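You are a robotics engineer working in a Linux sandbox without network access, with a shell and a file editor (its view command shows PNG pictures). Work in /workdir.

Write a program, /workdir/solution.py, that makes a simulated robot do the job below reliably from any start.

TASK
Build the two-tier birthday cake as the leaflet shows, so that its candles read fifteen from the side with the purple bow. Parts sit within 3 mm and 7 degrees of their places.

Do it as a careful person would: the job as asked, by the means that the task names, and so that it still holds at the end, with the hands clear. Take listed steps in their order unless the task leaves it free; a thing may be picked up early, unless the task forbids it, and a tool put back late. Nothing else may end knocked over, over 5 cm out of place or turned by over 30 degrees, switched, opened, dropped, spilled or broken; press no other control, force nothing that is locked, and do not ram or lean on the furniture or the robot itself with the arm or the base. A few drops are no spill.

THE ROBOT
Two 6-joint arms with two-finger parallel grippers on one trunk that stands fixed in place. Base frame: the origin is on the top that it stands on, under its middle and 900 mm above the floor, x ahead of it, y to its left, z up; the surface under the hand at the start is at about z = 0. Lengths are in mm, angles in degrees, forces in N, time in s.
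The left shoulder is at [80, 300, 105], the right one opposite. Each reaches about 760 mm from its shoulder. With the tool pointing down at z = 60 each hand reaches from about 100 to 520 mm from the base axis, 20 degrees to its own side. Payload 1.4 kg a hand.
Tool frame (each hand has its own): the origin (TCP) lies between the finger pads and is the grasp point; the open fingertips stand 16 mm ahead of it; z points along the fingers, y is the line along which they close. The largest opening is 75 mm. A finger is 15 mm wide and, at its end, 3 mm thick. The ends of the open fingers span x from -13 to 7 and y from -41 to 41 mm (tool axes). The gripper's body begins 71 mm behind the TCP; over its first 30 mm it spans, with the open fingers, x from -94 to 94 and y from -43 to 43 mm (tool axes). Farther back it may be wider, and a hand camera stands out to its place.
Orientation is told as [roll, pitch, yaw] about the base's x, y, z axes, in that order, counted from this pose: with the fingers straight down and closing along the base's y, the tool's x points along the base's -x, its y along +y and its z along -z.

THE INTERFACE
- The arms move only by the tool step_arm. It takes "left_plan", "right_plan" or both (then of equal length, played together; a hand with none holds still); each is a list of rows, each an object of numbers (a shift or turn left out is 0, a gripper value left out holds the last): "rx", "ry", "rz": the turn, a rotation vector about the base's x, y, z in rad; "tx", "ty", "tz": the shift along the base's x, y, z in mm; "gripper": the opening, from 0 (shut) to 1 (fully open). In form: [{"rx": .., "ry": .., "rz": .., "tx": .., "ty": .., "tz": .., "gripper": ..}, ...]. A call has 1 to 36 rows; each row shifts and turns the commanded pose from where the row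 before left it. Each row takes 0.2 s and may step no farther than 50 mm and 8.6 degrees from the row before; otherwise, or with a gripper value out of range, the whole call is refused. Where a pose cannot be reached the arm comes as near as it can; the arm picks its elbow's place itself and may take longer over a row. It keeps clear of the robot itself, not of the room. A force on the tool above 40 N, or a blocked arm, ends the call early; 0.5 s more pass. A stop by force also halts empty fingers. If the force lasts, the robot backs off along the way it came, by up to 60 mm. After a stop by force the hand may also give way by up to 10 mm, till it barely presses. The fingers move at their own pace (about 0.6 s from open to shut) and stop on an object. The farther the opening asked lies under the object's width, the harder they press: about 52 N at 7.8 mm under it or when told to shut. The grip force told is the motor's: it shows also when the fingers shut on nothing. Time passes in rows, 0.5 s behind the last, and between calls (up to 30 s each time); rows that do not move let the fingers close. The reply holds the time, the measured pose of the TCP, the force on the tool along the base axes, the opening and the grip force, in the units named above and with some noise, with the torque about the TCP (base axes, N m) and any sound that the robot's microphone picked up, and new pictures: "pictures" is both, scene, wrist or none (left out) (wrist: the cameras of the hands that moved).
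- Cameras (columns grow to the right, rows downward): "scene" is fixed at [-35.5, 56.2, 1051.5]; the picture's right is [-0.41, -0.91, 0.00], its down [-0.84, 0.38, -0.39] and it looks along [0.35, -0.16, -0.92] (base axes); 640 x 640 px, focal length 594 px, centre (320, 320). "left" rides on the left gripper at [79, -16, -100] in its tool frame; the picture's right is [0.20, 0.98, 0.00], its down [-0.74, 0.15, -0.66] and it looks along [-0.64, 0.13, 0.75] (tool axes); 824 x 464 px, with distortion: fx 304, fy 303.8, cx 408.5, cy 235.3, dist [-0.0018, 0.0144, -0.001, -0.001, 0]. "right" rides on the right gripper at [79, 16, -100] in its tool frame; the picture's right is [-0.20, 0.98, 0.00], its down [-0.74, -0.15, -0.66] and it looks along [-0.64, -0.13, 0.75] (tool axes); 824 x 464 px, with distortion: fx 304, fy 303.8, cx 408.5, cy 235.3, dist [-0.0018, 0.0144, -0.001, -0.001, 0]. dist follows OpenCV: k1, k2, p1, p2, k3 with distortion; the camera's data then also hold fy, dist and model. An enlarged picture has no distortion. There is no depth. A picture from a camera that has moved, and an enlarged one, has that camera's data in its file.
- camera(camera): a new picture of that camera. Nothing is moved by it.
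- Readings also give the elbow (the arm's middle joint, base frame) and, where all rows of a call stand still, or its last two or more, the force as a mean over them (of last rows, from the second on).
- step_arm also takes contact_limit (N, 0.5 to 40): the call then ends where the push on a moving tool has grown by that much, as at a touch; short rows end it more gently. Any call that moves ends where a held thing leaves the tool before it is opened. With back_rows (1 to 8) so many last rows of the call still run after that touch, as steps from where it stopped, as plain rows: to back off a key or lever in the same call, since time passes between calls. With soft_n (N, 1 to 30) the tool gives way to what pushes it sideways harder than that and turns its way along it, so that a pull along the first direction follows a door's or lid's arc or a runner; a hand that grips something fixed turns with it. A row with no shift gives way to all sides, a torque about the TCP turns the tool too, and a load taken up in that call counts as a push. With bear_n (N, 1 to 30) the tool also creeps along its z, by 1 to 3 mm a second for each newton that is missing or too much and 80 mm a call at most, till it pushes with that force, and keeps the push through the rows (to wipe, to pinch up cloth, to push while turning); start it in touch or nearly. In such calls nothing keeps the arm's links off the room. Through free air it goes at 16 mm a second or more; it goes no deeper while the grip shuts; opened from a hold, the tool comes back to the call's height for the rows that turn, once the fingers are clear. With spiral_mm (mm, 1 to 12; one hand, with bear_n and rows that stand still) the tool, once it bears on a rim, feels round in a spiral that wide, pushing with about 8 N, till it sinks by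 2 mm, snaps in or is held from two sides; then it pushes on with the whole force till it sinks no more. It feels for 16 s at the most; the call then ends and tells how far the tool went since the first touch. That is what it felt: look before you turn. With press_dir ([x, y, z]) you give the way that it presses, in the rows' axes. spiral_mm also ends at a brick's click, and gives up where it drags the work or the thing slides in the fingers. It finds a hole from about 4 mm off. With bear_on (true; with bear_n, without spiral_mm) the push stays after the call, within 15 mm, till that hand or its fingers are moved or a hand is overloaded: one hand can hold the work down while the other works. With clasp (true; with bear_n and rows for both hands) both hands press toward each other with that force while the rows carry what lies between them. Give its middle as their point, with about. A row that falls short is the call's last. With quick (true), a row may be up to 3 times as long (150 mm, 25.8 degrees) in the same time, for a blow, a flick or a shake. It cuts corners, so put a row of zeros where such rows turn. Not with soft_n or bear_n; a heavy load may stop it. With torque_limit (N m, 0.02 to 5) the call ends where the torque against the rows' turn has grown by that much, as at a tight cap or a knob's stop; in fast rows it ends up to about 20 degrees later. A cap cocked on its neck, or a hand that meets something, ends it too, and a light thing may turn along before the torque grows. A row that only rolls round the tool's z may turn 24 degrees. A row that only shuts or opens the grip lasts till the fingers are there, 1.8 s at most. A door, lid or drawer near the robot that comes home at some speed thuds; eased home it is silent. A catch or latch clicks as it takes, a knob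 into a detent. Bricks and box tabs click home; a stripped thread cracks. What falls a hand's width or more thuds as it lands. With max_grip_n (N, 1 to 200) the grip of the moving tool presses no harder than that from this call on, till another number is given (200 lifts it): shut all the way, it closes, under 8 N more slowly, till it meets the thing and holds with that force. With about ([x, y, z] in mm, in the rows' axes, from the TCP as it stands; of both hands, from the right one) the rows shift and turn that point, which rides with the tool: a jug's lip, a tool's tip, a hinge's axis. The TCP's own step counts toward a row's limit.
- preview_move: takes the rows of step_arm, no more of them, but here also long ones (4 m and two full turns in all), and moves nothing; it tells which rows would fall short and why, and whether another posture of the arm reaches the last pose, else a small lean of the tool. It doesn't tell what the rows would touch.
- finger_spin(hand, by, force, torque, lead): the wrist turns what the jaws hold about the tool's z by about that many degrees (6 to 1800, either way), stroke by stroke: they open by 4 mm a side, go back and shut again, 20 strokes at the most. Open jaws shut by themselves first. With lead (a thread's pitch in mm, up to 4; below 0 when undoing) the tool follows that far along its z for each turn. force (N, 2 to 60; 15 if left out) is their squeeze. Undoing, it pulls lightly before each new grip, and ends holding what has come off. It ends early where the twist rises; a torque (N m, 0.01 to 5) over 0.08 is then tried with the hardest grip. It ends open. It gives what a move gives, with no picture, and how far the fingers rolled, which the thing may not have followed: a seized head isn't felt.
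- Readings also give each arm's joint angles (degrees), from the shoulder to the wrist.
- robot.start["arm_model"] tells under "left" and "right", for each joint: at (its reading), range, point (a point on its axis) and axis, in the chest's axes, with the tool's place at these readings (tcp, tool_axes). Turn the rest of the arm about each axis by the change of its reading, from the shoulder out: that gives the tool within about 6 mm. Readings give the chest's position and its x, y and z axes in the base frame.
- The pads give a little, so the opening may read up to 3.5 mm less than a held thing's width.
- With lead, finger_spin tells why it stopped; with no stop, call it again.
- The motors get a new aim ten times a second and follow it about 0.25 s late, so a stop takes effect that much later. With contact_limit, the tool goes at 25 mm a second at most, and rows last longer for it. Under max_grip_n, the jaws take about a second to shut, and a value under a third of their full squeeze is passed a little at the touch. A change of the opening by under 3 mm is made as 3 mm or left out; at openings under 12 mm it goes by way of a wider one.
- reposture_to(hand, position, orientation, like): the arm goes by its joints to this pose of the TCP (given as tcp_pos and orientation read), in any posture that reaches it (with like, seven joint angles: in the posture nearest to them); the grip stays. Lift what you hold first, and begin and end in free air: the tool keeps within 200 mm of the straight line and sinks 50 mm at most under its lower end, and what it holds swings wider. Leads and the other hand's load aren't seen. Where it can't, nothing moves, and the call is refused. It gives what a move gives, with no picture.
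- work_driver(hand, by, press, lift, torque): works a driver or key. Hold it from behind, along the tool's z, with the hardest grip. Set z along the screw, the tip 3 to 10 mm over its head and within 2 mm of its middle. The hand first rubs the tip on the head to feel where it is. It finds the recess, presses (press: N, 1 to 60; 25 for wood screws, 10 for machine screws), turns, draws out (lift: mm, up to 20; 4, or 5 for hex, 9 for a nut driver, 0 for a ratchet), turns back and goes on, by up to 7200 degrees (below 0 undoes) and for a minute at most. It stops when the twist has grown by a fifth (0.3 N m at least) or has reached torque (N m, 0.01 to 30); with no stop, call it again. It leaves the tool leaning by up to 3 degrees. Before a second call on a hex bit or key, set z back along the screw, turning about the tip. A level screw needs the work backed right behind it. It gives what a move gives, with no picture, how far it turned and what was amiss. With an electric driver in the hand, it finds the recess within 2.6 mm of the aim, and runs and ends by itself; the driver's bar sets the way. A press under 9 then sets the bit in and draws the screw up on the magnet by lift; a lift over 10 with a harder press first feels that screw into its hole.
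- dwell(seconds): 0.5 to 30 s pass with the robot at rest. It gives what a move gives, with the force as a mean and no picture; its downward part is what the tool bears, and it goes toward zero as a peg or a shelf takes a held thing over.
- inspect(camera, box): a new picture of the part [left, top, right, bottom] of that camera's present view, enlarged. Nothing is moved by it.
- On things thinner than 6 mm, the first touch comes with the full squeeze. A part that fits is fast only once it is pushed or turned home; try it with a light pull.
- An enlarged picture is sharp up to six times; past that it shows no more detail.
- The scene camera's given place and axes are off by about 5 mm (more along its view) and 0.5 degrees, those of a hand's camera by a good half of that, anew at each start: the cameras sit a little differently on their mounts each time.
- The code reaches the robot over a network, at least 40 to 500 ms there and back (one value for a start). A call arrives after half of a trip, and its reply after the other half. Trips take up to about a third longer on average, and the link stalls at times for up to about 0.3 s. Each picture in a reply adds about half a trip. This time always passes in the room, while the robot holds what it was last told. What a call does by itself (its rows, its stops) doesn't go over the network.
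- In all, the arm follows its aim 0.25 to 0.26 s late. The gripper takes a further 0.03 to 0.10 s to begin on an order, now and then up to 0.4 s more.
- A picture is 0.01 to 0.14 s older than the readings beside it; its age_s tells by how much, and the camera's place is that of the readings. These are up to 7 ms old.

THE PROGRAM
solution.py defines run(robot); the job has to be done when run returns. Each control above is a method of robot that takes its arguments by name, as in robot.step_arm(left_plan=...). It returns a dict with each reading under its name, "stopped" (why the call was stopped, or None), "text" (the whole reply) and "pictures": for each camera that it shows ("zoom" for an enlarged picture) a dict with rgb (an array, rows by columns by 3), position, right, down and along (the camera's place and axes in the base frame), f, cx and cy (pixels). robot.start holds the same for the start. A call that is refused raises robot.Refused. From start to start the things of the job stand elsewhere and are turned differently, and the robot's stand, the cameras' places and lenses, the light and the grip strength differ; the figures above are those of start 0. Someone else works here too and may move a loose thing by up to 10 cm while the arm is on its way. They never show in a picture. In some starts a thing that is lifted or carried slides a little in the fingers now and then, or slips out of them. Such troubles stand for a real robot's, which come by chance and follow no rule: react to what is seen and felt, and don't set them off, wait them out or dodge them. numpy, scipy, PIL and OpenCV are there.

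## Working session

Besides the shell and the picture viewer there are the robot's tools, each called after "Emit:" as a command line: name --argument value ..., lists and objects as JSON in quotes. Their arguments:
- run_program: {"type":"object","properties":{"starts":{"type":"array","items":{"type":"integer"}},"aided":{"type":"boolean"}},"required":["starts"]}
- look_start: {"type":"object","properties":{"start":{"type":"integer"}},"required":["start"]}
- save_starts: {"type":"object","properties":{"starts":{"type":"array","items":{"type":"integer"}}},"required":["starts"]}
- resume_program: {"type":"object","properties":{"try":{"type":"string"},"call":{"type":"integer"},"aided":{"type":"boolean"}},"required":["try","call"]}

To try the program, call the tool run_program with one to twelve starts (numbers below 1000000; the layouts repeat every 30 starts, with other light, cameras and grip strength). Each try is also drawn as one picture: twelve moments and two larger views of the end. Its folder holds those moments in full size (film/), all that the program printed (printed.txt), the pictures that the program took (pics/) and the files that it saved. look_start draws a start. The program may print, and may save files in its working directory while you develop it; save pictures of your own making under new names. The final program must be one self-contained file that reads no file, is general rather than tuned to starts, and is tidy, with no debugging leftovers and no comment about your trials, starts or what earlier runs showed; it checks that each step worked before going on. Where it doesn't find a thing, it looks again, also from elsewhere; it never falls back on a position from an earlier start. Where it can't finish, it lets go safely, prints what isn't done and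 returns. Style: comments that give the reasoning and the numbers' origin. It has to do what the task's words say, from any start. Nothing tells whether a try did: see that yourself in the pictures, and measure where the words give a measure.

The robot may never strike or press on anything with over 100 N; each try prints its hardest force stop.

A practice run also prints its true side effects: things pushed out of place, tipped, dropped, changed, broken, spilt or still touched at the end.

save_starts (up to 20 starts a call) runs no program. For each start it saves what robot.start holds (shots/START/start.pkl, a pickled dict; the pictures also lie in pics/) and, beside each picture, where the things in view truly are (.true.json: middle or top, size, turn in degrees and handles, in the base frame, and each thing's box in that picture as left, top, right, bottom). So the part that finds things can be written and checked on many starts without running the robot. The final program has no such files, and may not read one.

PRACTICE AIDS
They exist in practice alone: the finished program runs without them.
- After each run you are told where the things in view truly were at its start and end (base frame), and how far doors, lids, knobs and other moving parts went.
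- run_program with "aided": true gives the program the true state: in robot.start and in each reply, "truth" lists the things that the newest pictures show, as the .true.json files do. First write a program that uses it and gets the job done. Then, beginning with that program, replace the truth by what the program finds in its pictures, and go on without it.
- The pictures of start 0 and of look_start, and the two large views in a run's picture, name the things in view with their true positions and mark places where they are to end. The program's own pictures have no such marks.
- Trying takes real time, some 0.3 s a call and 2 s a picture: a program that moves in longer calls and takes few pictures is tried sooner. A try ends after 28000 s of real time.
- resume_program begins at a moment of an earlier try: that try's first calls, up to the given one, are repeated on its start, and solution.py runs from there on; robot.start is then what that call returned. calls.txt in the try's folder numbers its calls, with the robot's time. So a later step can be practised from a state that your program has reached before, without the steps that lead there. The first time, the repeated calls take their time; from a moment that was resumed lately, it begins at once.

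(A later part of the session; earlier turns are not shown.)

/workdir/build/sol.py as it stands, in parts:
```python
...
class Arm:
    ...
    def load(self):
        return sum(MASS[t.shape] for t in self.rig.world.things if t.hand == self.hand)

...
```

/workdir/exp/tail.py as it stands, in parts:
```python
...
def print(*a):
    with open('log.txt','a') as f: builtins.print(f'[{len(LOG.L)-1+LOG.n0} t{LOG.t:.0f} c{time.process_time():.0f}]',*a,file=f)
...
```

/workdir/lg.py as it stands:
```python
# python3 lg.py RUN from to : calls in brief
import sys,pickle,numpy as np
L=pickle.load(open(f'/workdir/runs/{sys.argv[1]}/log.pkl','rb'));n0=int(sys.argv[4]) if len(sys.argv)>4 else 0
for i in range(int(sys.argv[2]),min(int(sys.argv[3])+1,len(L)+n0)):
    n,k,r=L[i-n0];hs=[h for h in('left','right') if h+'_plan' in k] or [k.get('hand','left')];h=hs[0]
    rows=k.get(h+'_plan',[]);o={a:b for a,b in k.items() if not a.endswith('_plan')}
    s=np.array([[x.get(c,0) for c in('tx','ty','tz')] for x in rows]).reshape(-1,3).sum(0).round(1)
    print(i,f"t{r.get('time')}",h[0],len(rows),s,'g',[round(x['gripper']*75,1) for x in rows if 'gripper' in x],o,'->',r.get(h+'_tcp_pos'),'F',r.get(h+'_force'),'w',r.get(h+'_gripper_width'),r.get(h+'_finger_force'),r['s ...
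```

```bash
cd /workdir; ls runs | sed 's/_start.*//' | sort | uniq -c | tr '\n' ' '; cat > tmp/gs.py <<'EOF'
import pickle,glob,sys,re
for d in sorted(glob.glob('/workdir/runs/01[3-7]_start*')):
    try: L=pickle.load(open(d+'/log.pkl','rb'))
    except Exception: continue
    i=0
    while i<len(L):
        n,k,r=L[i]
        if n=='step_arm' and k.get('max_grip_n',200)<12 and any('gripper' in x for h in('left','right') for x in k.get(h+'_plan',[])):
            h='left' if 'left_plan' in k else 'right';ask=[x['gripper']*75 for x in k[h+'_plan'] if 'gripper' in x]
            t0=L[i-1][2].get('time',0);w0=L[i-1][2].get(h+'_gripper_width')
            s=f"{d.split('/')[-1][:3]}_{d.split('start')[-1]}:{i} w0 {w0} ask {ask[-1]:.1f} max {k['max_grip_n']} rows{len(k[h+'_plan'])}:"
            j=i
            while j<len(L) and j<i+6:
                nn,kk,rr=L[j]
                if j>i and (nn=='step_arm' and (any(abs(x.get(c,0))>1e-6 for x in kk.get(h+'_plan',[]) for c in('tx','ty','tz')) or 'pictures' in kk)): break
                if j>i and 'max_grip_n' in kk: s+=f" |{kk['max_grip_n']}"
                if 'time' in rr: s+=f" {rr['time']-t0:.1f}s({rr[h+'_gripper_width']},{rr[h+'_finger_force']})"
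                j+=1
            print(s);i=j
        else: i+=1
EOF
python3 tmp/gs.py | cut -c1-190
```

```text
      1 003       3 004       2 005       1 006      12 007       1 008       1 009       4 010       4 011      10 012      12 013      12 014      12 015      12 016      12 017       6 018 014_53:83 w0 25.8 ask 8.0 max 9.5 rows6: 3.4s(9.2,22.9)
014_56:71 w0 26.4 ask 7.5 max 7.8 rows6: 3.9s(9.4,5.4)
014_56:91 w0 26.4 ask 7.5 max 7.8 rows6: 3.0s(9.6,16.7)
014_58:69 w0 26.4 ask 7.0 max 9.5 rows6: 2.8s(10.1,6.6)
014_58:90 w0 25.8 ask 7.0 max 9.5 rows6: 3.3s(9.3,18.4)
014_59:80 w0 26.4 ask 0.0 max 7.8 rows6: 2.9s(10.1,20.0)
015_60:67 w0 15.5 ask 0.0 max 5 rows2: 2.1s(10.2,2.4) 3.1s(10.2,3.5) 4.0s(10.2,3.0) 4.9s(10.2,3.8) 5.8s(10.2,3.5)
015_60:99 w0 15.2 ask 0.0 max 6 rows2: 1.8s(10.2,29.3) 2.8s(10.2,4.8) 3.7s(10.2,4.1) 4.6s(10.2,4.6) 5.5s(10.2,4.6)
015_60:130 w0 15.2 ask 0.0 max 7 rows2: 1.3s(11.2,17.4) 2.7s(10.6,3.8) 3.7s(10.6,3.7) 4.6s(10.6,2.9) 5.5s(10.6,3.1)
015_60:160 w0 15.8 ask 0.0 max 7.9 rows2: 1.3s(11.6,7.7) 2.2s(10.9,4.9) 3.2s(9.6,18.5) 4.7s(8.6,9.0) 5.6s(8.6,9.0)
015_63:65 w0 26.2 ask 0.0 max 4 rows2: 2.6s(10.9,2.2) 3.4s(10.9,2.3) 4.1s(10.9,2.3) 4.9s(10.9,2.1) 5.7s(10.9,1.9)
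015_63:94 w0 26.2 ask 0.0 max 5.5 rows2: 2.2s(8.3,20.0) 3.7s(6.1,47.1) 5.0s(5.8,6.2) 5.8s(6.1,6.7) 6.5s(6.1,6.6)
015_63:126 w0 25.9 ask 0.0 max 6.5 rows2: 2.8s(5.8,3.6) 3.6s(5.8,4.7) 4.4s(6.1,4.9) 5.1s(6.1,5.6) 5.9s(6.1,5.3)
015_63:155 w0 25.9 ask 0.0 max 7.5 rows2: 2.7s(5.8,4.5) 3.5s(5.8,5.2) 4.3s(6.1,5.6) 5.0s(6.1,5.9) 5.8s(6.1,5.9)
015_64:66 w0 16.0 ask 0.0 max 5 rows2: 2.0s(10.7,4.3) 3.0s(10.9,4.7) 4.0s(10.9,4.4) 5.0s(10.9,4.4) 6.0s(11.1,5.7)
015_64:95 w0 15.6 ask 0.0 max 6 rows2: 2.2s(10.4,4.8) 3.2s(10.4,4.4) 4.2s(10.4,4.3) 5.2s(10.4,5.0) 6.2s(10.4,4.6)
015_64:124 w0 15.1 ask 0.0 max 7 rows2: 2.1s(9.9,5.7) 3.1s(9.9,5.4) 4.1s(9.9,5.5) 5.1s(9.9,5.1) 6.1s(9.9,5.3)
015_64:154 w0 16.0 ask 0.0 max 7.9 rows2: 2.1s(10.5,6.1) 3.1s(10.4,5.0) 4.0s(10.2,5.2) 5.0s(10.2,4.7) 6.0s(10.2,4.8)
015_66:66 w0 15.2 ask 9.0 max 6 rows2: 2.0s(10.1,3.6) 2.8s(10.1,4.0) 3.6s(10.1,4.1) 4.5s(10.1,4.6) 5.3s(10.1,4.0)
015_66:95 w0 15.2 ask 8.5 max 6.5 rows2: 1.5s(10.5,3.4) 2.4s(10.5,3.2) 3.2s(10.5,3.4) 4.0s(10.5,4.0) 4.9s(10.5,3.6)
015_66:124 w0 15.2 ask 8.0 max 7 rows2: 2.0s(10.1,4.9) 2.8s(10.1,4.7) 3.7s(10.1,3.6) 4.5s(10.1,4.5) 5.4s(10.1,4.5)
015_66:153 w0 15.2 ask 7.0 max 7.5 rows2: 1.9s(10.9,5.4) 2.8s(10.5,4.5) 3.6s(10.5,4.4) 4.4s(10.5,4.3) 5.3s(10.5,4.1)
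015_67:65 w0 25.9 ask 0.0 max 4 rows2: 2.5s(10.8,2.9) 3.3s(10.8,3.0) 4.1s(10.8,3.2) 4.9s(10.8,3.4) 5.6s(10.8,3.1)
015_67:94 w0 25.9 ask 0.0 max 5.5 rows2: 2.3s(11.2,7.8) 3.0s(10.8,5.1) 3.8s(10.5,4.1) 4.6s(10.5,3.3) 5.3s(10.5,3.3)
015_67:123 w0 26.2 ask 0.0 max 6.5 rows2: 2.2s(8.4,20.6) 3.5s(7.0,4.0) 4.3s(7.3,5.2) 5.0s(7.3,5.2) 5.8s(7.3,5.2)
015_67:151 w0 26.2 ask 0.0 max 7.5 rows2: 2.7s(6.6,6.4) 3.5s(7.0,7.1) 4.3s(7.0,7.3) 5.0s(7.0,7.3) 5.8s(7.0,7.2)
015_68:65 w0 15.7 ask 0.0 max 5 rows2: 2.1s(10.3,4.1) 3.1s(10.3,4.2) 4.1s(10.3,3.9) 5.1s(10.3,4.0) 6.1s(10.3,4.6)
015_68:94 w0 15.1 ask 0.0 max 6 rows2: 2.4s(10.1,3.9) 3.4s(10.1,4.2) 4.4s(10.3,4.2) 5.4s(10.3,4.9) 6.4s(10.3,5.4)
015_68:123 w0 15.1 ask 0.0 max 7 rows2: 2.2s(10.1,3.7) 3.2s(10.1,3.8) 4.2s(10.1,4.2) 5.1s(10.1,3.8) 6.1s(10.1,4.3)
015_68:152 w0 14.9 ask 0.0 max 7.9 rows2: 2.2s(8.5,25.6) 3.2s(7.4,19.8) 4.7s(6.5,8.4) 5.7s(6.5,8.1) 6.7s(6.5,7.9)
015_70:69 w0 15.2 ask 9.0 max 6 rows2: 2.0s(9.8,3.3) 2.9s(10.1,3.9) 3.8s(10.1,3.7) 4.7s(10.1,4.1) 5.6s(10.1,3.7)
015_70:98 w0 14.8 ask 8.5 max 6.5 rows2: 1.8s(10.5,2.1) 2.7s(10.9,4.1) 3.6s(10.9,4.0) 4.4s(10.9,4.0) 5.3s(10.5,4.0)
015_70:127 w0 16.0 ask 8.0 max 7 rows2: 1.7s(9.4,3.2) 2.6s(9.8,4.6) 3.5s(9.8,4.9) 4.4s(9.8,4.2) 5.3s(9.8,4.5)
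015_70:156 w0 16.0 ask 7.0 max 7.5 rows2: 2.1s(9.8,5.2) 3.0s(9.8,4.9) 3.9s(9.8,5.1) 4.8s(9.8,4.6) 5.7s(9.8,5.0)
015_71:64 w0 26.3 ask 0.0 max 4 rows2: 2.2s(11.2,5.9) 3.1s(10.9,3.8) 4.0s(10.9,4.0) 4.9s(10.9,3.7) 5.8s(10.9,3.4)
015_71:93 w0 26.5 ask 0.0 max 5.5 rows2: 2.2s(11.4,5.0) 3.1s(11.1,3.3) 4.0s(9.6,19.1) 5.4s(9.1,4.3) 6.3s(9.2,5.5)
015_71:121 w0 26.3 ask 0.0 max 6.5 rows2: 2.3s(9.4,21.7) 3.7s(8.6,4.6) 4.6s(8.7,5.4) 5.5s(8.7,5.3) 6.3s(8.7,5.6)
015_71:149 w0 25.7 ask 0.0 max 7.5 rows2: 2.2s(10.3,4.1) 3.1s(8.5,22.9) 3.9s(7.7,18.4) 5.4s(7.2,5.9) 6.2s(7.3,6.3)
015_74:65 w0 15.5 ask 9.0 max 6 rows2: 2.0s(10.4,4.4) 2.9s(10.5,4.1) 3.7s(10.5,4.6) 4.5s(10.4,4.0) 5.4s(10.5,4.7)
015_74:94 w0 15.6 ask 8.5 max 6.5 rows2: 1.9s(10.4,4.0) 2.7s(10.4,4.3) 3.6s(10.5,4.3) 4.4s(10.5,4.6) 5.3s(10.5,3.9)
015_74:123 w0 15.1 ask 8.0 max 7 rows2: 2.0s(10.0,5.6) 2.8s(10.0,5.2) 3.8s(10.0,5.1) 4.7s(9.9,4.7) 5.5s(9.9,4.8)
015_74:152 w0 16.0 ask 7.0 max 7.5 rows2: 2.0s(10.2,6.1) 2.9s(10.0,5.3) 3.7s(10.0,5.3) 4.5s(10.0,5.8) 5.4s(10.0,5.8)
016_66:34 w0 15.2 ask 8.5 max 7.9 rows2: 1.8s(10.9,5.1) 2.7s(10.5,3.9) 3.5s(10.5,3.6) 4.3s(10.5,3.6)
016_66:54 w0 16.0 ask 8.1 max 7.9 rows2: 1.8s(10.5,5.8) 2.6s(10.1,4.6) 3.5s(10.1,3.6) 4.3s(10.1,3.7)
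016_66:74 w0 15.6 ask 8.1 max 7.9 rows2: 1.2s(10.9,7.8) 2.0s(10.5,5.9) 3.4s(9.4,22.6) 4.2s(8.6,18.6)
016_72:34 w0 15.1 ask 8.9 max 7 rows2: 2.1s(10.1,5.4) 3.0s(9.9,5.5) 3.9s(9.9,4.9) 4.9s(9.9,4.5) |200 5.7s(9.9,4.4) 6.7s(9.9,5.5)
016_72:59 w0 15.7 ask 8.7 max 7 rows2: 1.8s(10.7,7.3) 2.7s(10.4,4.9) 3.6s(10.1,4.7) 4.5s(10.1,4.1) |200 5.9s(9.9,8.2) 6.8s(9.6,7.1)
016_72:84 w0 15.4 ask 8.5 max 7 rows2: 2.1s(9.9,5.6) 3.0s(9.9,5.0) 3.9s(9.9,4.7) 4.8s(9.9,4.1) |200 6.3s(9.6,8.6) 7.2s(9.6,7.9)
016_72:109 w0 15.4 ask 8.3 max 7 rows2: 2.2s(10.1,3.5) 3.1s(10.1,4.0) 4.0s(10.1,3.8) 4.9s(10.1,3.8) |200 5.8s(9.6,11.9) 6.7s(9.3,10.2)
016_72:134 w0 15.4 ask 8.1 max 7 rows2: 1.5s(9.9,15.8) 2.9s(9.3,5.9) 3.8s(9.3,5.7) 4.8s(9.3,5.1) |200 5.7s(9.3,5.5) 6.6s(9.3,5.3)
016_73:34 w0 15.5 ask 8.5 max 7 rows2: 1.9s(10.1,2.8) 2.8s(10.1,3.5) 3.6s(10.1,3.9) 4.4s(10.1,4.4) |8.5 5.3s(10.4,5.0) 6.1s(10.4,4.9)
016_73:61 w0 15.8 ask 8.5 max 7 rows2: 1.8s(10.1,3.3) 2.6s(10.1,3.8) 3.5s(10.1,3.4) 4.3s(10.1,3.5) |10 5.6s(9.7,8.6) 6.5s(9.4,7.3)
016_73:86 w0 15.1 ask 8.5 max 7 rows2: 1.1s(10.4,19.9) 2.4s(9.7,3.9) 3.2s(10.1,4.1) 4.1s(10.1,4.7) |13 5.4s(9.4,8.9) 6.3s(9.4,8.3)
016_73:111 w0 15.1 ask 8.1 max 7 rows2: 2.0s(9.7,4.1) 2.8s(9.7,3.4) 3.6s(9.7,3.8) 4.5s(9.7,3.7) |10 5.3s(9.4,9.8) 6.1s(9.4,8.7)
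016_73:136 w0 15.1 ask 8.1 max 7 rows2: 2.0s(10.1,6.0) 2.8s(10.1,4.5) 3.6s(9.7,4.2) 4.5s(9.7,4.2) |13 5.8s(9.4,8.4) 6.7s(9.4,8.4)
016_75:34 w0 15.8 ask 8.3 max 6 rows2: 2.1s(10.6,2.9) 3.0s(10.6,3.8) 4.0s(10.6,3.6) 5.0s(10.6,3.1) |7.9 5.9s(10.6,3.9) 6.9s(10.6,4.3)
016_75:59 w0 15.8 ask 7.6 max 6 rows2: 2.0s(10.2,2.6) 3.0s(10.6,4.4) 4.0s(10.2,4.2) 5.0s(10.6,4.7) |7.9 5.9s(10.6,4.1) 6.9s(10.6,4.4)
016_75:84 w0 15.8 ask 8.1 max 7.5 rows2: 1.4s(11.2,7.6) 2.4s(10.6,5.0) 3.8s(8.9,21.9) 5.0s(9.2,4.1)
016_76:34 w0 15.9 ask 8.9 max 7 rows2: 1.3s(10.9,15.8) 2.4s(10.7,3.9) 3.6s(10.7,3.9) 4.7s(10.7,4.6) |200 6.3s(9.6,10.8) 7.5s(9.6,5.4)
016_76:59 w0 15.6 ask 8.7 max 7 rows2: 1.3s(10.7,16.9) 2.4s(10.1,4.8) 3.5s(10.1,5.2) 4.7s(10.1,5.4) |200 6.3s(9.5,4.8) 7.4s(9.6,5.5)
016_76:85 w0 15.5 ask 8.5 max 7 rows2: 1.5s(10.3,16.6) 2.7s(9.8,3.1) 3.8s(9.8,3.3) 5.0s(9.9,3.2) |200 6.6s(9.5,7.9) 7.9s(9.4,7.5)
016_76:110 w0 15.2 ask 8.3 max 7 rows2: 2.0s(10.0,4.7) 3.1s(10.0,5.0) 4.3s(10.5,8.0) 5.3s(10.7,8.4) |200 6.6s(9.9,16.7) 8.2s(9.0,9.0)
016_76:127 w0 15.2 ask 8.1 max 7 rows2: 1.6s(8.7,0.0) 2.8s(8.7,0.1) 3.9s(8.7,0.1) 5.1s(8.7,0.1) |200 6.2s(8.7,0.1) 7.3s(8.7,0.1)
016_77:35 w0 15.6 ask 8.5 max 7 rows2: 1.9s(10.5,6.5) 2.8s(10.2,5.3) 3.6s(10.2,5.5) 4.5s(10.2,5.2) |8.5 5.4s(10.2,4.9) 6.2s(10.2,4.8)
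016_77:60 w0 15.3 ask 8.5 max 7 rows2: 2.1s(9.9,3.4) 2.9s(9.9,4.6) 3.8s(9.9,4.6) 4.8s(9.9,4.7) |10 5.6s(9.6,8.0) 6.4s(9.3,7.1)
016_77:85 w0 15.3 ask 8.5 max 7 rows2: 1.0s(10.5,18.1) 2.4s(9.6,3.8) 3.2s(9.6,4.2) 4.0s(9.9,3.7) |13 4.9s(9.6,9.2) 5.7s(9.3,7.9)
016_77:110 w0 15.0 ask 8.1 max 7 rows2: 1.4s(9.9,14.8) 2.3s(9.6,4.4) 3.1s(9.6,4.2) 4.0s(9.6,4.0) |10 5.3s(9.3,8.2) 6.2s(9.0,8.3)
016_77:135 w0 15.9 ask 8.1 max 7 rows2: 2.0s(9.9,4.7) 2.9s(9.6,4.2) 3.7s(9.9,5.0) 4.6s(9.9,5.0) |13 5.9s(9.0,10.7) 7.3s(9.0,5.7)
016_78:34 w0 15.3 ask 8.5 max 7.9 rows2: 2.0s(9.9,7.5) 2.9s(9.7,6.7) 3.7s(9.7,6.2) 4.6s(9.7,6.2)
016_78:55 w0 15.7 ask 8.1 max 7.9 rows2: 2.0s(10.1,7.0) 2.8s(9.7,6.3) 3.7s(9.7,6.3) 4.5s(9.7,6.4)
016_78:76 w0 15.8 ask 8.1 max 7.9 rows2: 1.9s(10.3,5.7) 2.8s(10.1,6.0) 3.6s(10.1,5.4) 4.4s(10.1,5.7)
016_78:96 w0 15.8 ask 7.6 max 7.9 rows2: 1.9s(10.1,7.2) 2.7s(9.9,6.5) 3.6s(9.7,5.5) 4.4s(9.7,5.8)
016_78:117 w0 15.8 ask 7.6 max 7.9 rows2: 2.2s(10.1,7.3) 3.0s(9.7,5.9) 3.9s(9.7,6.4) 4.7s(9.7,5.8)
016_79:34 w0 16.0 ask 8.3 max 6 rows2: 1.9s(10.6,3.3) 2.9s(10.6,3.4) 3.8s(10.6,3.6) 4.8s(10.6,3.9) |7.9 5.9s(10.6,3.6) 6.9s(10.6,4.1)
016_79:59 w0 15.6 ask 7.6 max 6 rows2: 2.1s(10.3,4.3) 3.1s(10.6,4.9) 4.0s(10.6,4.8) 5.0s(10.6,4.7) |7.9 6.0s(10.6,4.9) 6.9s(10.6,5.1)
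016_79:85 w0 16.0 ask 8.1 max 7.5 rows2: 1.9s(10.3,5.3) 2.9s(10.3,4.8) 3.9s(10.3,4.2) 4.8s(10.3,3.8) |9 5.8s(9.9,9.1) 6.8s(9.5,8.1)
016_79:111 w0 15.6 ask 7.6 max 7.5 rows2: 2.1s(9.5,5.0) 3.1s(9.5,5.2) 4.0s(9.5,5.6) 5.0s(9.5,5.0) |9 6.0s(9.5,5.1) 6.9s(9.5,5.4)
016_79:138 w0 15.6 ask 8.3 max 7 rows2: 2.3s(9.5,3.9) 3.3s(9.5,4.2) 4.3s(9.9,4.5) 5.2s(9.9,4.8) |10 6.7s(9.1,8.7) 7.7s(9.1,8.1)
016_80:34 w0 15.3 ask 8.9 max 7 rows2: 1.2s(10.8,18.6) 2.3s(10.2,4.0) 3.4s(10.2,4.2) 4.5s(10.2,5.3) |200 6.0s(9.6,8.2) 7.1s(9.6,7.6)
016_80:59 w0 15.6 ask 8.7 max 7 rows2: 2.2s(10.2,3.2) 3.3s(10.2,3.2) 4.3s(10.2,3.8) 5.4s(10.2,3.4) |200 7.0s(9.6,8.6) 8.1s(9.6,7.3)
016_80:84 w0 15.3 ask 8.5 max 7 rows2: 2.2s(9.9,4.2) 3.3s(9.9,4.3) 4.3s(10.2,4.3) 5.4s(10.2,4.3) |200 6.9s(9.3,10.3) 8.0s(9.0,8.8)
016_80:106 w0 15.0 ask 8.3 max 7 rows2: 2.0s(8.4,0.0) 3.1s(8.4,0.2) 4.2s(8.4,0.1) 5.3s(8.4,0.2) |200 6.4s(8.4,0.1) 7.5s(8.4,0.1)
016_80:133 w0 15.6 ask 8.1 max 7 rows2: 1.4s(7.2,0.1) 2.6s(7.2,0.1) 3.7s(7.2,0.1) 4.7s(7.2,0.1) |200 5.8s(7.2,0.2) 6.9s(7.2,0.1)
016_82:34 w0 15.9 ask 8.5 max 7.9 rows2: 1.2s(11.1,8.0) 2.0s(10.8,6.3) 2.7s(10.5,5.0) 3.5s(9.3,22.5)
016_82:48 w0 15.3 ask 8.1 max 7.9 rows2: 1.4s(9.9,7.0) 2.2s(9.6,5.7) 3.5s(8.1,27.4) 4.7s(7.8,28.4)
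016_82:61 w0 15.6 ask 8.1 max 7.9 rows2: 1.2s(9.0,10.4) 2.3s(8.4,5.1)
016_82:72 w0 15.3 ask 7.6 max 7.9 rows2: 1.2s(8.1,27.7) 1.9s(8.1,1.0)
016_82:83 w0 15.3 ask 7.6 max 7.9 rows2: 1.2s(8.4,42.9) 2.6s(5.4,50.6)
016_83:34 w0 15.8 ask 8.3 max 6 rows2: 2.2s(10.3,4.2) 3.3s(10.3,4.7) 4.4s(10.5,5.2) 5.5s(10.5,5.7) |7.9 6.7s(10.5,4.8) 7.8s(10.5,5.6)
016_83:59 w0 16.0 ask 7.6 max 6 rows2: 2.2s(10.5,4.3) 3.3s(10.3,4.1) 4.5s(10.5,4.9) 5.6s(10.5,5.0) |7.9 6.7s(10.5,4.5) 7.8s(10.5,4.8)
016_83:85 w0 16.0 ask 8.1 max 7.5 rows2: 1.5s(11.1,7.9) 2.6s(10.5,5.0) 3.7s(9.0,24.2) 5.0s(8.8,12.1)
016_83:98 w0 15.3 ask 7.6 max 7.5 rows2: 2.1s(9.2,4.9) 3.2s(9.2,4.4) 4.3s(9.2,4.4) 5.4s(9.2,3.8) |9 6.5s(8.6,8.8) 7.6s(8.4,7.1)
016_83:124 w0 15.3 ask 8.3 max 7 rows2: 2.1s(8.8,1.4)
017_85:968 w0 15.6 ask 8.7 max 7 rows2: 1.2s(10.8,28.2) 4.5s(10.3,3.0) |9.5 5.6s(9.8,8.8) 8.9s(9.6,7.5)
017_87:390 w0 16.2 ask 8.7 max 7 rows2: 1.7s(10.8,4.9) 4.8s(10.3,4.0) |9.5 5.8s(10.0,8.7) 8.8s(9.7,6.8)
017_87:628 w0 16.5 ask 8.7 max 7 rows2: 1.2s(11.3,4.3) 4.3s(9.7,5.1) |9.5 5.2s(9.7,4.7) 8.4s(9.7,5.2)
017_88:506 w0 14.8 ask 8.7 max 7 rows2: 1.5s(11.3,4.3) 4.8s(9.8,4.4) |9.5 6.0s(9.8,4.7) 9.3s(9.8,5.5)
017_88:743 w0 17.2 ask 8.7 max 7 rows2: 1.6s(10.9,5.5) 4.9s(9.4,6.0) |9.5 6.2s(9.4,4.7) 9.5s(9.4,5.0)
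017_88:974 w0 16.8 ask 8.7 max 7 rows2: 1.6s(10.5,4.2) 4.9s(10.5,4.8) |9.5 6.2s(10.1,8.1) 9.5s(10.5,9.3)
017_88:1198 w0 17.2 ask 8.7 max 7 rows2: 1.8s(9.0,17.7) 5.1s(9.4,4.2) |9.5 6.3s(9.8,5.1) 9.6s(9.8,5.2)
017_89:364 w0 15.0 ask 8.7 max 7 rows2: 2.1s(9.9,7.9) 5.2s(9.5,6.4) |9.5 6.3s(9.5,5.6) 9.8s(9.5,5.7)
017_89:605 w0 17.3 ask 8.7 max 7 rows2: 1.6s(11.2,5.9) 4.8s(8.5,29.6) |9.5 5.9s(8.8,7.4) 9.1s(8.5,5.6)
017_90:486 w0 17.4 ask 8.7 max 7 rows2: 1.6s(10.1,37.7) 4.7s(9.9,4.2) |9.5 5.8s(9.7,8.9) 8.9s(9.5,7.6)
017_94:550 w0 15.3 ask 8.7 max 7 rows2: 1.3s(10.5,37.0) 4.5s(10.3,3.2) |9.5 5.6s(9.9,8.5) 8.8s(9.7,7.1)
017_94:788 w0 16.2 ask 8.7 max 7 rows2: 2.1s(10.7,4.7) 5.3s(10.5,3.1) |9.5 6.4s(10.1,8.0) 9.6s(9.7,6.8)
017_94:1031 w0 16.4 ask 8.7 max 7 rows2: 1.8s(10.7,3.0) 5.0s(10.5,3.4) |9.5 6.1s(10.1,8.4) 9.4s(9.7,6.7)
017_94:1264 w0 16.8 ask 8.7 max 7 rows2: 1.5s(10.9,8.0) 4.7s(8.8,23.1) |9.5 5.2s(7.1,47.8) 6.5s(25.6,0.1)
017_95:556 w0 14.3 ask 8.7 max 7 rows2: 1.2s(11.2,4.2) 4.3s(15.4,0.1) |9.5 4.9s(9.0,0.0) 6.1s(26.0,0.1)
```

```bash
cd /workdir; grep -h "SHUT" runs/015_start{61,65,69,73}/log.txt 2>/dev/null| cut -c1-250; ls runs | grep 015; grep -h "" runs/018_start*/log.txt | cut -c1-260 | head -50
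```

```text
[103 t197 c8] SHUT 9.0 200 [(7.0, 42.3), (9.8, 0.0), (9.8, 0.0), (9.8, 0.1), (9.8, 0.1)]
[134 t251 c9] SHUT 8.6 200 [(9.4, 0.0), (9.4, 0.0), (9.4, 0.0), (9.4, 0.1), (9.4, 0.1)]
[101 t181 c8] SHUT 9.0 200 [(9.2, 3.5), (9.2, 3.9), (8.9, 3.6), (9.2, 4.4), (9.2, 4.0)]
015_start60
015_start61
015_start63
015_start64
015_start65
015_start66
015_start67
015_start68
015_start69
015_start70
015_start71
015_start74
15.5>8.7 max4 n1 dt2.5 15.9 (8.1, 0.1) (8.1, 0.1) (8.1, 0.0)
22>8.7 max4 n1 dt2.5 21.9 (8.1, 0.1) (8.1, 0.1) (8.1, 0.1)
15.5>8.7 max4 n2 dt2.3 15.1 (8.4, 0.1) (8.4, 0.0) (8.4, 0.1)
22>8.7 max4 n2 dt2.3 21.9 (8.1, 0.0) (8.1, 0.1) (8.1, 0.1)
15.5>8.7 max4 n3 dt2.0 15.4 (9.2, 0.1) (9.2, 0.0) (9.2, 0.0)
22>8.7 max4 n3 dt2.0 22.1 (8.1, 0.1) (8.1, 0.0) (8.1, 0.0)
15.5>8.7 max4 n4 dt2.2 15.1 (8.4, 0.0) (8.4, 0.1) (8.4, 0.1)
22>8.7 max4 n4 dt2.2 22.1 (8.4, 0.1) (8.4, 0.0) (8.4, 0.1)
15.5>8.7 max4 n5 dt2.4 15.4 (7.0, 0.0) (7.0, 0.0) (7.0, 0.0)
22>8.7 max4 n5 dt2.4 22.4 (9.2, 0.0) (9.2, 0.1) (9.2, 0.0)
15.5>8.7 max4 n6 dt2.5 15.1 (8.4, 0.0) (8.4, 0.0) (8.4, 0.0)
22>8.7 max4 n6 dt2.5 22.1 (8.4, 0.1) (8.4, 0.1) (8.4, 0.1)
15.5>8.7 max4 n8 dt3.0 15.4 (9.2, 0.0) (9.2, 0.0) (9.2, 0.0)
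22>8.7 max4 n8 dt3.0 22.4 (8.4, 0.2) (8.4, 0.0) (8.4, 0.1)
15.5>8.7 max4 n10 dt3.5 15.1 (8.1, 0.1) (8.1, 0.1) (8.1, 0.0)
22>8.7 max4 n10 dt3.5 21.6 (9.2, 0.0) (9.2, 0.0) (9.2, 0.1)
15.5>8.7 max4 n12 dt3.7 15.1 (8.9, 0.0) (8.9, 0.0) (8.9, 0.0)
22>8.7 max4 n12 dt3.7 22.1 (8.1, 0.1) (8.1, 0.0) (8.1, 0.0)
75>9 max200 n1 dt1.3 74.9 (8.6, 0.0) (8.6, 0.0) (8.6, 0.1)
60>9 max200 n1 dt1.3 60.1 (9.6, 0.1) (9.6, 0.0) (9.6, 0.1)
45>9 max200 n1 dt1.1 44.6 (9.2, 0.0) (9.2, 0.0) (9.2, 0.1)
15.5>9 max200 n1 dt1.1 15.5 (9.2, 0.0) (9.2, 0.0) (9.2, 0.0)
12.3>9 max200 n1 dt1.0 12.2 (8.6, 0.0) (8.6, 0.0) (8.6, 0.1)
10.5>9 max200 n1 dt1.0 10.2 (10.2, 0.0) (10.2, 0.1) (10.2, 0.0)
75>10.8 max200 n1 dt1.4 74.6 (10.6, 0.1) (10.6, 0.2) (10.6, 0.0)
60>10.8 max200 n1 dt1.4 60.1 (10.6, 0.2) (10.6, 0.2) (10.6, 0.1)
45>10.8 max200 n1 dt1.1 44.6 (10.6, 0.0) (10.6, 0.0) (10.6, 0.1)
15.5>10.8 max200 n1 dt1.1 15.5 (10.6, 0.1) (10.6, 0.1) (10.6, 0.0)
14.100000000000001>10.8 max200 n1 dt1.4 14.5 (10.6, 0.0) (10.6, 0.1) (10.6, 0.1)
12.3>10.8 max200 n1 dt1.4 12.5 (11.2, 0.1) (11.2, 0.0) (11.2, 0.1)
75>13 max200 n1 dt1.3 74.6 (13.2, 0.1) (13.2, 0.1) (13.2, 0.1)
60>13 max200 n1 dt1.3 60.1 (12.5, 0.1) (12.5, 0.2) (12.5, 0.2)
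45>13 max200 n1 dt1.1 45.2 (13.2, 0.1) (13.2, 0.0) (13.2, 0.1)
15.5>13 max200 n1 dt1.1 15.5 (12.5, 0.0) (12.5, 0.1) (12.5, 0.1)
16.3>13 max200 n1 dt1.5 16.2 (13.2, 0.1) (13.2, 0.0) (13.2, 0.1)
14.5>13 max200 n1 dt1.5 14.5 (14.5, 0.1) (14.5, 0.1) (14.5, 0.1)
75>20 max200 n1 dt1.4 74.9 (20.5, 0.0) (20.5, 0.0) (20.5, 0.1)
60>20 max200 n1 dt1.4 59.7 (19.5, 0.1) (19.5, 0.0) (19.5, 0.0)
45>20 max200 n1 dt1.1 45.5 (20.5, 0.1) (20.5, 0.1) (20.5, 0.0)
15.5>20 max200 n1 dt1.1 15.5 (19.5, 0.2) (19.5, 0.1) (19.5, 0.1)
23.3>20 max200 n1 dt1.5 23.4 (20.5, 0.0) (20.5, 0.2) (20.5, 0.1)
21.5>20 max200 n1 dt1.5 21.4 (21.4, 0.0) (21.4, 0.0) (21.4, 0.2)
15.5>8.7 max7 n1 dt2.8 16.1 (8.0, 0.1) (8.0, 0.2) (8.0, 0.0)
30>8.7 max7 n1 dt2.8 30.1 (8.0, 0.0) (8.0, 0.0) (8.0, 0.1)
15.5>8.7 max7 n2 dt2.8 16.1 (8.0, 0.1) (8.0, 0.0) (8.0, 0.1)
30>8.7 max7 n2 dt2.8 30.1 (8.0, 0.1) (8.0, 0.1) (8.0, 0.1)
15.5>8.7 max7 n3 dt2.5 16.1 (10.1, 0.2) (10.1, 0.0) (10.1, 0.0)
30>8.7 max7 n3 dt2.5 30.1 (8.0, 0.1) (8.0, 0.0) (8.0, 0.0)
15.5>8.7 max7 n4 dt2.6 16.1 (8.0, 0.0) (8.0, 0.1) (8.0, 0.1)
30>8.7 max7 n4 dt2.6 29.7 (9.4, 0.1) (9.4, 0.0) (9.4, 0.0)
```

```bash
cd /workdir; for s in 61 65 69; do echo == $s; python3 - <<EOF
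import pickle
L=pickle.load(open('/workdir/runs/015_start$s/log.pkl','rb'))
c=0
for i,(n,k,r) in enumerate(L):
    if i<60 or n!='step_arm': continue
    rows=k.get('right_plan',[]);g=[round(x['gripper']*75,1) for x in rows if 'gripper' in x]
    if g and g[0]<12: c=7
    if c>0:
        c-=1;print(i,r['time'],len(rows),g,k.get('max_grip_n'),r['right_gripper_width'],r['right_finger_force'],r['stopped'],r['right_tcp_pos'])
EOF
done 2>&1 | cut -c1-170 | head -60
```

```text
== 61
67 156.1 2 [9.8] 200 10.5 16.4 None [318.5, -248.0, 113.9]
68 157.8 1 [] None 9.1 44.8 stopped in row 1 (right hand): the held thing left the tool; the commanded pose is now the measured one [318.2, -248.0, 113.8]
69 158.9 2 [] None 10.1 4.9 None [318.5, -248.4, 113.9]
70 160.3 3 [26.0] 200 26.2 0.1 None [318.4, -248.2, 113.9]
71 161.2 1 [] None 26.2 0.0 None [318.4, -248.2, 113.9]
72 162.9 5 [] None 26.2 0.0 None [303.4, -231.7, 140.8]
73 163.8 1 [] None 26.2 0.0 None [302.8, -232.1, 141.3]
83 175.1 2 [9.4] 200 9.4 45.1 None [318.5, -246.5, 110.6]
84 175.8 1 [] None 12.6 1.6 stopped in row 1 (right hand): the held thing left the tool; the commanded pose is now the measured one [318.5, -246.4, 110.6]
85 176.9 2 [] None 9.4 0.1 None [318.6, -246.0, 110.8]
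86 178.3 3 [26.0] 200 25.5 0.0 None [318.3, -245.9, 110.9]
87 179.2 1 [] None 25.5 0.0 None [318.3, -245.9, 111.0]
88 181.0 5 [] None 25.5 0.0 None [306.7, -233.5, 143.4]
89 181.8 1 [] None 25.5 0.0 None [306.0, -233.5, 144.0]
99 193.3 2 [9.0] 200 7.0 42.3 None [319.1, -246.5, 112.1]
100 194.1 1 [] None 9.8 0.0 None [319.0, -246.4, 111.8]
101 195.0 1 [] None 9.8 0.0 None [319.0, -246.4, 111.7]
102 195.9 1 [] None 9.8 0.1 None [318.9, -246.5, 111.7]
103 196.7 1 [] None 9.8 0.1 None [318.9, -246.5, 111.6]
104 197.6 1 [] None 9.8 0.0 None [318.7, -246.8, 111.4]
105 199.4 5 [] None 9.8 0.4 None [323.2, -247.9, 135.8]
130 247.7 2 [8.6] 200 9.4 0.0 None [321.3, -245.2, 112.9]
131 248.6 1 [] None 9.4 0.0 None [321.3, -245.2, 112.8]
132 249.4 1 [] None 9.4 0.0 None [321.2, -245.3, 112.8]
133 250.3 1 [] None 9.4 0.1 None [321.2, -245.3, 112.8]
134 251.1 1 [] None 9.4 0.1 None [321.2, -245.3, 112.8]
135 252.0 1 [] None 9.4 0.1 None [321.2, -245.4, 112.7]
136 253.8 5 [] None 9.4 0.0 None [328.5, -247.7, 141.1]
== 65
66 150.0 2 [9.8] 200 10.1 15.5 None [324.1, -456.5, 104.3]
67 151.1 1 [] None 11.3 7.9 stopped in row 1 (right hand): the held thing left the tool; the commanded pose is now the measured one [323.9, -456.6, 104.4]
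68 152.3 2 [] None 8.5 45.7 stopped in row 2 (right hand): the held thing left the tool; the commanded pose is now the measured one [324.0, -456.3, 104.5]
== 69
65 145.4 2 [9.8] 200 10.3 17.2 None [317.4, -290.1, 112.8]
66 146.1 1 [] None 13.0 0.1 stopped in row 1 (right hand): the held thing left the tool; the commanded pose is now the measured one [317.5, -290.1, 112.8]
67 147.1 2 [] None 10.5 4.8 None [317.5, -289.9, 112.9]
68 148.2 3 [26.0] 200 25.7 0.0 None [317.6, -290.2, 112.9]
69 149.0 1 [] None 25.7 0.1 None [317.6, -290.2, 112.9]
70 150.8 6 [] None 25.7 0.1 None [304.4, -274.7, 142.8]
71 151.6 1 [] None 25.7 0.1 None [303.9, -274.8, 142.8]
81 161.5 2 [9.4] 200 10.3 19.2 None [316.7, -288.5, 112.6]
82 163.1 1 [] None 12.4 0.0 stopped in row 1 (right hand): the held thing left the tool; the commanded pose is now the measured one [316.8, -288.3, 112.9]
83 164.0 2 [] None 9.2 0.8 None [316.8, -288.4, 113.0]
84 165.4 3 [26.0] 200 26.2 0.0 None [316.8, -288.5, 113.0]
85 166.2 1 [] None 26.2 0.0 None [316.8, -288.5, 113.0]
86 167.8 5 [] None 26.2 0.0 None [305.1, -275.1, 143.3]
87 168.5 1 [] None 26.2 0.1 None [304.7, -274.9, 143.5]
97 178.2 2 [9.0] 200 9.2 3.5 None [317.2, -288.6, 112.9]
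98 178.9 1 [] None 9.2 3.9 None [317.2, -288.6, 112.9]
99 179.7 1 [] None 8.9 3.6 None [317.2, -288.5, 112.9]
100 180.5 1 [] None 9.2 4.4 None [317.2, -288.6, 112.9]
101 181.2 1 [] None 9.2 4.0 None [317.2, -288.6, 112.9]
102 182.0 1 [] None 9.2 4.5 None [317.2, -288.6, 112.9]
103 183.6 5 [] None 8.9 3.2 None [315.7, -289.1, 128.9]
126 227.4 2 [8.6] 200 8.6 4.0 stopped in row 2 (right hand): the held thing left the tool; the commanded pose is now the measured one [316.0, -289.0, 113.3]
127 228.4 2 [] None 8.4 3.1 None [316.0, -289.0, 113.4]
128 229.7 3 [26.0] 200 26.5 0.1 None [316.0, -289.0, 113.4]
129 230.5 1 [] None 26.5 0.0 None [316.0, -289.0, 113.4]
130 232.1 5 [] None 26.5 0.1 None [305.4, -274.3, 143.5]
```

```bash
cd /workdir; python3 lg.py 017_start90 484 527 | cut -c1-200 | awk 'NR<8 || NR>22'; cat build.py
```

```text
484 t953.9 r 2 [4.3 1.4 4.2] g [] {} -> [330.4, -386.8, 107.9] F [-1.0, 0.9, 0.5] w 26.2 0.0  right joints allow a turn about the tool's z of: [190.0, -60.0]
485 t955.1 r 2 [0. 0. 0.] g [15.5] {} -> [331.3, -386.7, 107.7] F [-0.5, 0.0, 1.5] w 17.4 0.0  right joints allow a turn about the tool's z of: [190.0, -60.0]
486 t956.7 r 2 [0. 0. 0.] g [8.7] {'max_grip_n': 7} -> [331.6, -387.4, 107.8] F [-1.7, 0.8, 1.4] w 10.1 37.7  right joints allow a turn about the tool's z of: [190.0, -60.0]
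487 t959.8 l 0 [0. 0. 0.] g [] {'seconds': 2.5} -> [233.7, 418.8, 366.0] F [1.1, 0.0, -2.9] w 10.6 0.1  
488 t960.9 r 2 [0. 0. 0.] g [] {'max_grip_n': 9.5} -> [331.9, -386.7, 107.8] F [-1.5, 0.9, 1.6] w 9.7 8.9  right joints allow a turn about the tool's z of: [190.0, -60.0]
489 t964.0 l 0 [0. 0. 0.] g [] {'seconds': 2.5} -> [233.5, 418.8, 366.5] F [0.6, -1.3, -2.0] w 10.6 0.0  
490 t965.4 r 4 [ 4.8  4.5 51.2] g [] {} -> [330.6, -384.5, 135.0] F [-0.6, -0.4, -7.7] w 9.5 7.6  right joints allow a turn about the tool's z of: [190.0, -60.0]
506 t989.6 r 2 [-0.3 -0.2  0.6] g [] {} -> [266.9, -103.7, 233.0] F [-0.8, -1.1, -5.5] w 9.5 6.9  right joints allow a turn about the tool's z of: [110.0, -130.0]
507 t990.6 r 2 [-0.1 -0.1  0.4] g [] {} -> [267.0, -103.8, 233.0] F [-0.5, -1.8, -5.5] w 9.5 7.4  right joints allow a turn about the tool's z of: [110.0, -130.0]
508 t991.6 r 2 [-0.3  0.3  0.1] g [] {} -> [267.8, -103.1, 233.4] F [0.0, 0.7, -3.2] w 9.5 6.7  right joints allow a turn about the tool's z of: [110.0, -130.0]
509 t992.7 r 2 [  0.1   0.3 -17.9] g [] {} -> [271.1, -100.0, 228.2] F [-3.5, -2.1, -2.3] w 9.5 7.1  right joints allow a turn about the tool's z of: [110.0, -130.0]
510 t993.7 r 2 [-4.3 -3.9 14. ] g [] {} -> [267.4, -103.5, 231.9] F [-1.8, -2.6, -8.0] w 9.2 6.9  right joints allow a turn about the tool's z of: [110.0, -130.0]
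511 t994.9 r 3 [ 1.  -0.2  3.8] g [] {} -> [266.7, -105.1, 235.1] F [1.9, 2.2, -0.9] w 9.2 6.7  right joints allow a turn about the tool's z of: [110.0, -130.0]
512 t995.8 l 1 [0 0 0] g [] {'pictures': 'wrist'} -> [224.7, 0.0, 273.5] F [0.0, 0.9, 1.8] w 10.6 0.0  left joints allow a turn about the tool's z of: [150.0, -90.0]
513 t996.6 r 1 [0 0 0] g [] {'pictures': 'wrist'} -> [266.9, -105.0, 235.0] F [2.3, 2.5, -1.6] w 9.2 6.0  right joints allow a turn about the tool's z of: [110.0, -130.0]
514 t997.9 r 2 [7.2 4.4 0.6] g [] {} -> [271.4, -103.6, 232.0] F [-3.3, -0.6, -7.7] w 9.2 5.8  right joints allow a turn about the tool's z of: [120.0, -130.0]
515 t999.0 r 2 [-11.5  -6.2  -5.3] g [] {} -> [270.2, -103.1, 232.7] F [1.6, 2.9, -1.7] w 9.2 6.7  right joints allow a turn about the tool's z of: [120.0, -130.0]
516 t1000.0 r 2 [ 2.7 -0.3  0.3] g [] {} -> [268.8, -104.1, 231.7] F [0.5, 1.1, -4.5] w 9.2 6.5  right joints allow a turn about the tool's z of: [120.0, -130.0]
517 t1001.0 r 2 [2.4 0.6 7.7] g [] {} -> [269.0, -104.3, 236.5] F [-1.9, -1.2, -7.7] w 9.2 6.6  right joints allow a turn about the tool's z of: [120.0, -130.0]
518 t1002.1 r 2 [ 1.1  2.2 -6.2] g [] {} -> [269.1, -103.3, 232.1] F [-2.5, -3.0, -7.5] w 9.2 6.4  right joints allow a turn about the tool's z of: [120.0, -130.0]
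519 t1003.1 r 2 [ 1.8 -1.   7. ] g [] {} -> [270.0, -104.0, 232.3] F [0.3, -0.1, -5.0] w 9.2 6.5  right joints allow a turn about the tool's z of: [120.0, -130.0]
520 t1004.1 r 2 [-1.4  0.6 -0.2] g [] {} -> [269.5, -103.6, 232.4] F [0.5, 0.8, -6.4] w 9.2 6.6  right joints allow a turn about the tool's z of: [120.0, -130.0]
521 t1005.2 r 2 [-0.5 -0.1  0.4] g [] {} -> [269.6, -103.8, 232.6] F [1.0, 0.5, -4.7] w 9.2 6.2  right joints allow a turn about the tool's z of: [120.0, -130.0]
522 t1006.2 r 2 [  2.8   2.9 -22.6] g [] {} -> [273.5, -99.5, 229.3] F [-1.8, -2.0, -2.9] w 9.2 7.2  right joints allow a turn about the tool's z of: [120.0, -130.0]
523 t1007.2 r 2 [-4.1 -2.3 12.2] g [] {} -> [271.4, -101.1, 232.1] F [-2.7, -1.4, -8.5] w 9.2 6.6  right joints allow a turn about the tool's z of: [120.0, -130.0]
524 t1008.7 r 3 [ 1.1 -1.5  8.8] g [] {} -> [269.6, -106.0, 239.1] F [2.3, 2.0, -0.8] w 7.5 52.1 stopped in row 3 (right hand): the held thing left the tool; the commanded pose is now the measured one
525 t1010.2 r 2 [ 1.2  2.6 19.4] g [] {} -> [268.5, -106.6, 252.2] F [-1.5, -0.4, -2.5] w 9.2 0.0  right joints allow a turn about the tool's z of: [120.0, -130.0]
526 t1011.4 r 3 [0. 0. 0.] g [] {} -> [268.5, -106.5, 252.4] F [-1.2, -0.4, -1.9] w 9.2 0.1  right joints allow a turn about the tool's z of: [120.0, -130.0]
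527 tNone l 23 [ 10.4 420.6  93.2] g [] {} -> None F None w None None  every row is in reach
import glob,sys,os
s='\n\n'.join(open(f).read() for f in sorted(glob.glob('/workdir/src/*.py')))
os.makedirs('/workdir/build',exist_ok=True)
if not os.path.exists('/workdir/build/sol.py') or open('/workdir/build/sol.py').read()!=s: open('/workdir/build/sol.py','w').write(s)
if sys.argv[0].endswith('build.py'):
    if 'final' in sys.argv: open('/workdir/solution.py','w').write(s)
    if 'dev' in sys.argv:
        a=[x for x in sys.argv[2:] if not x.endswith('.py')];r=(a[0],int(a[1])) if a else None
        x=''.join(open(f).read() for f in sys.argv[2:] if f.endswith('.py'))
        open('/workdir/solution.py','w').write('import os\nos.environ["OPENBLAS_NUM_THREADS"]="1"\n'+s+f'\nRESUME={r!r}\n'+open('/workdir/exp/tail.py').read()+x)
```

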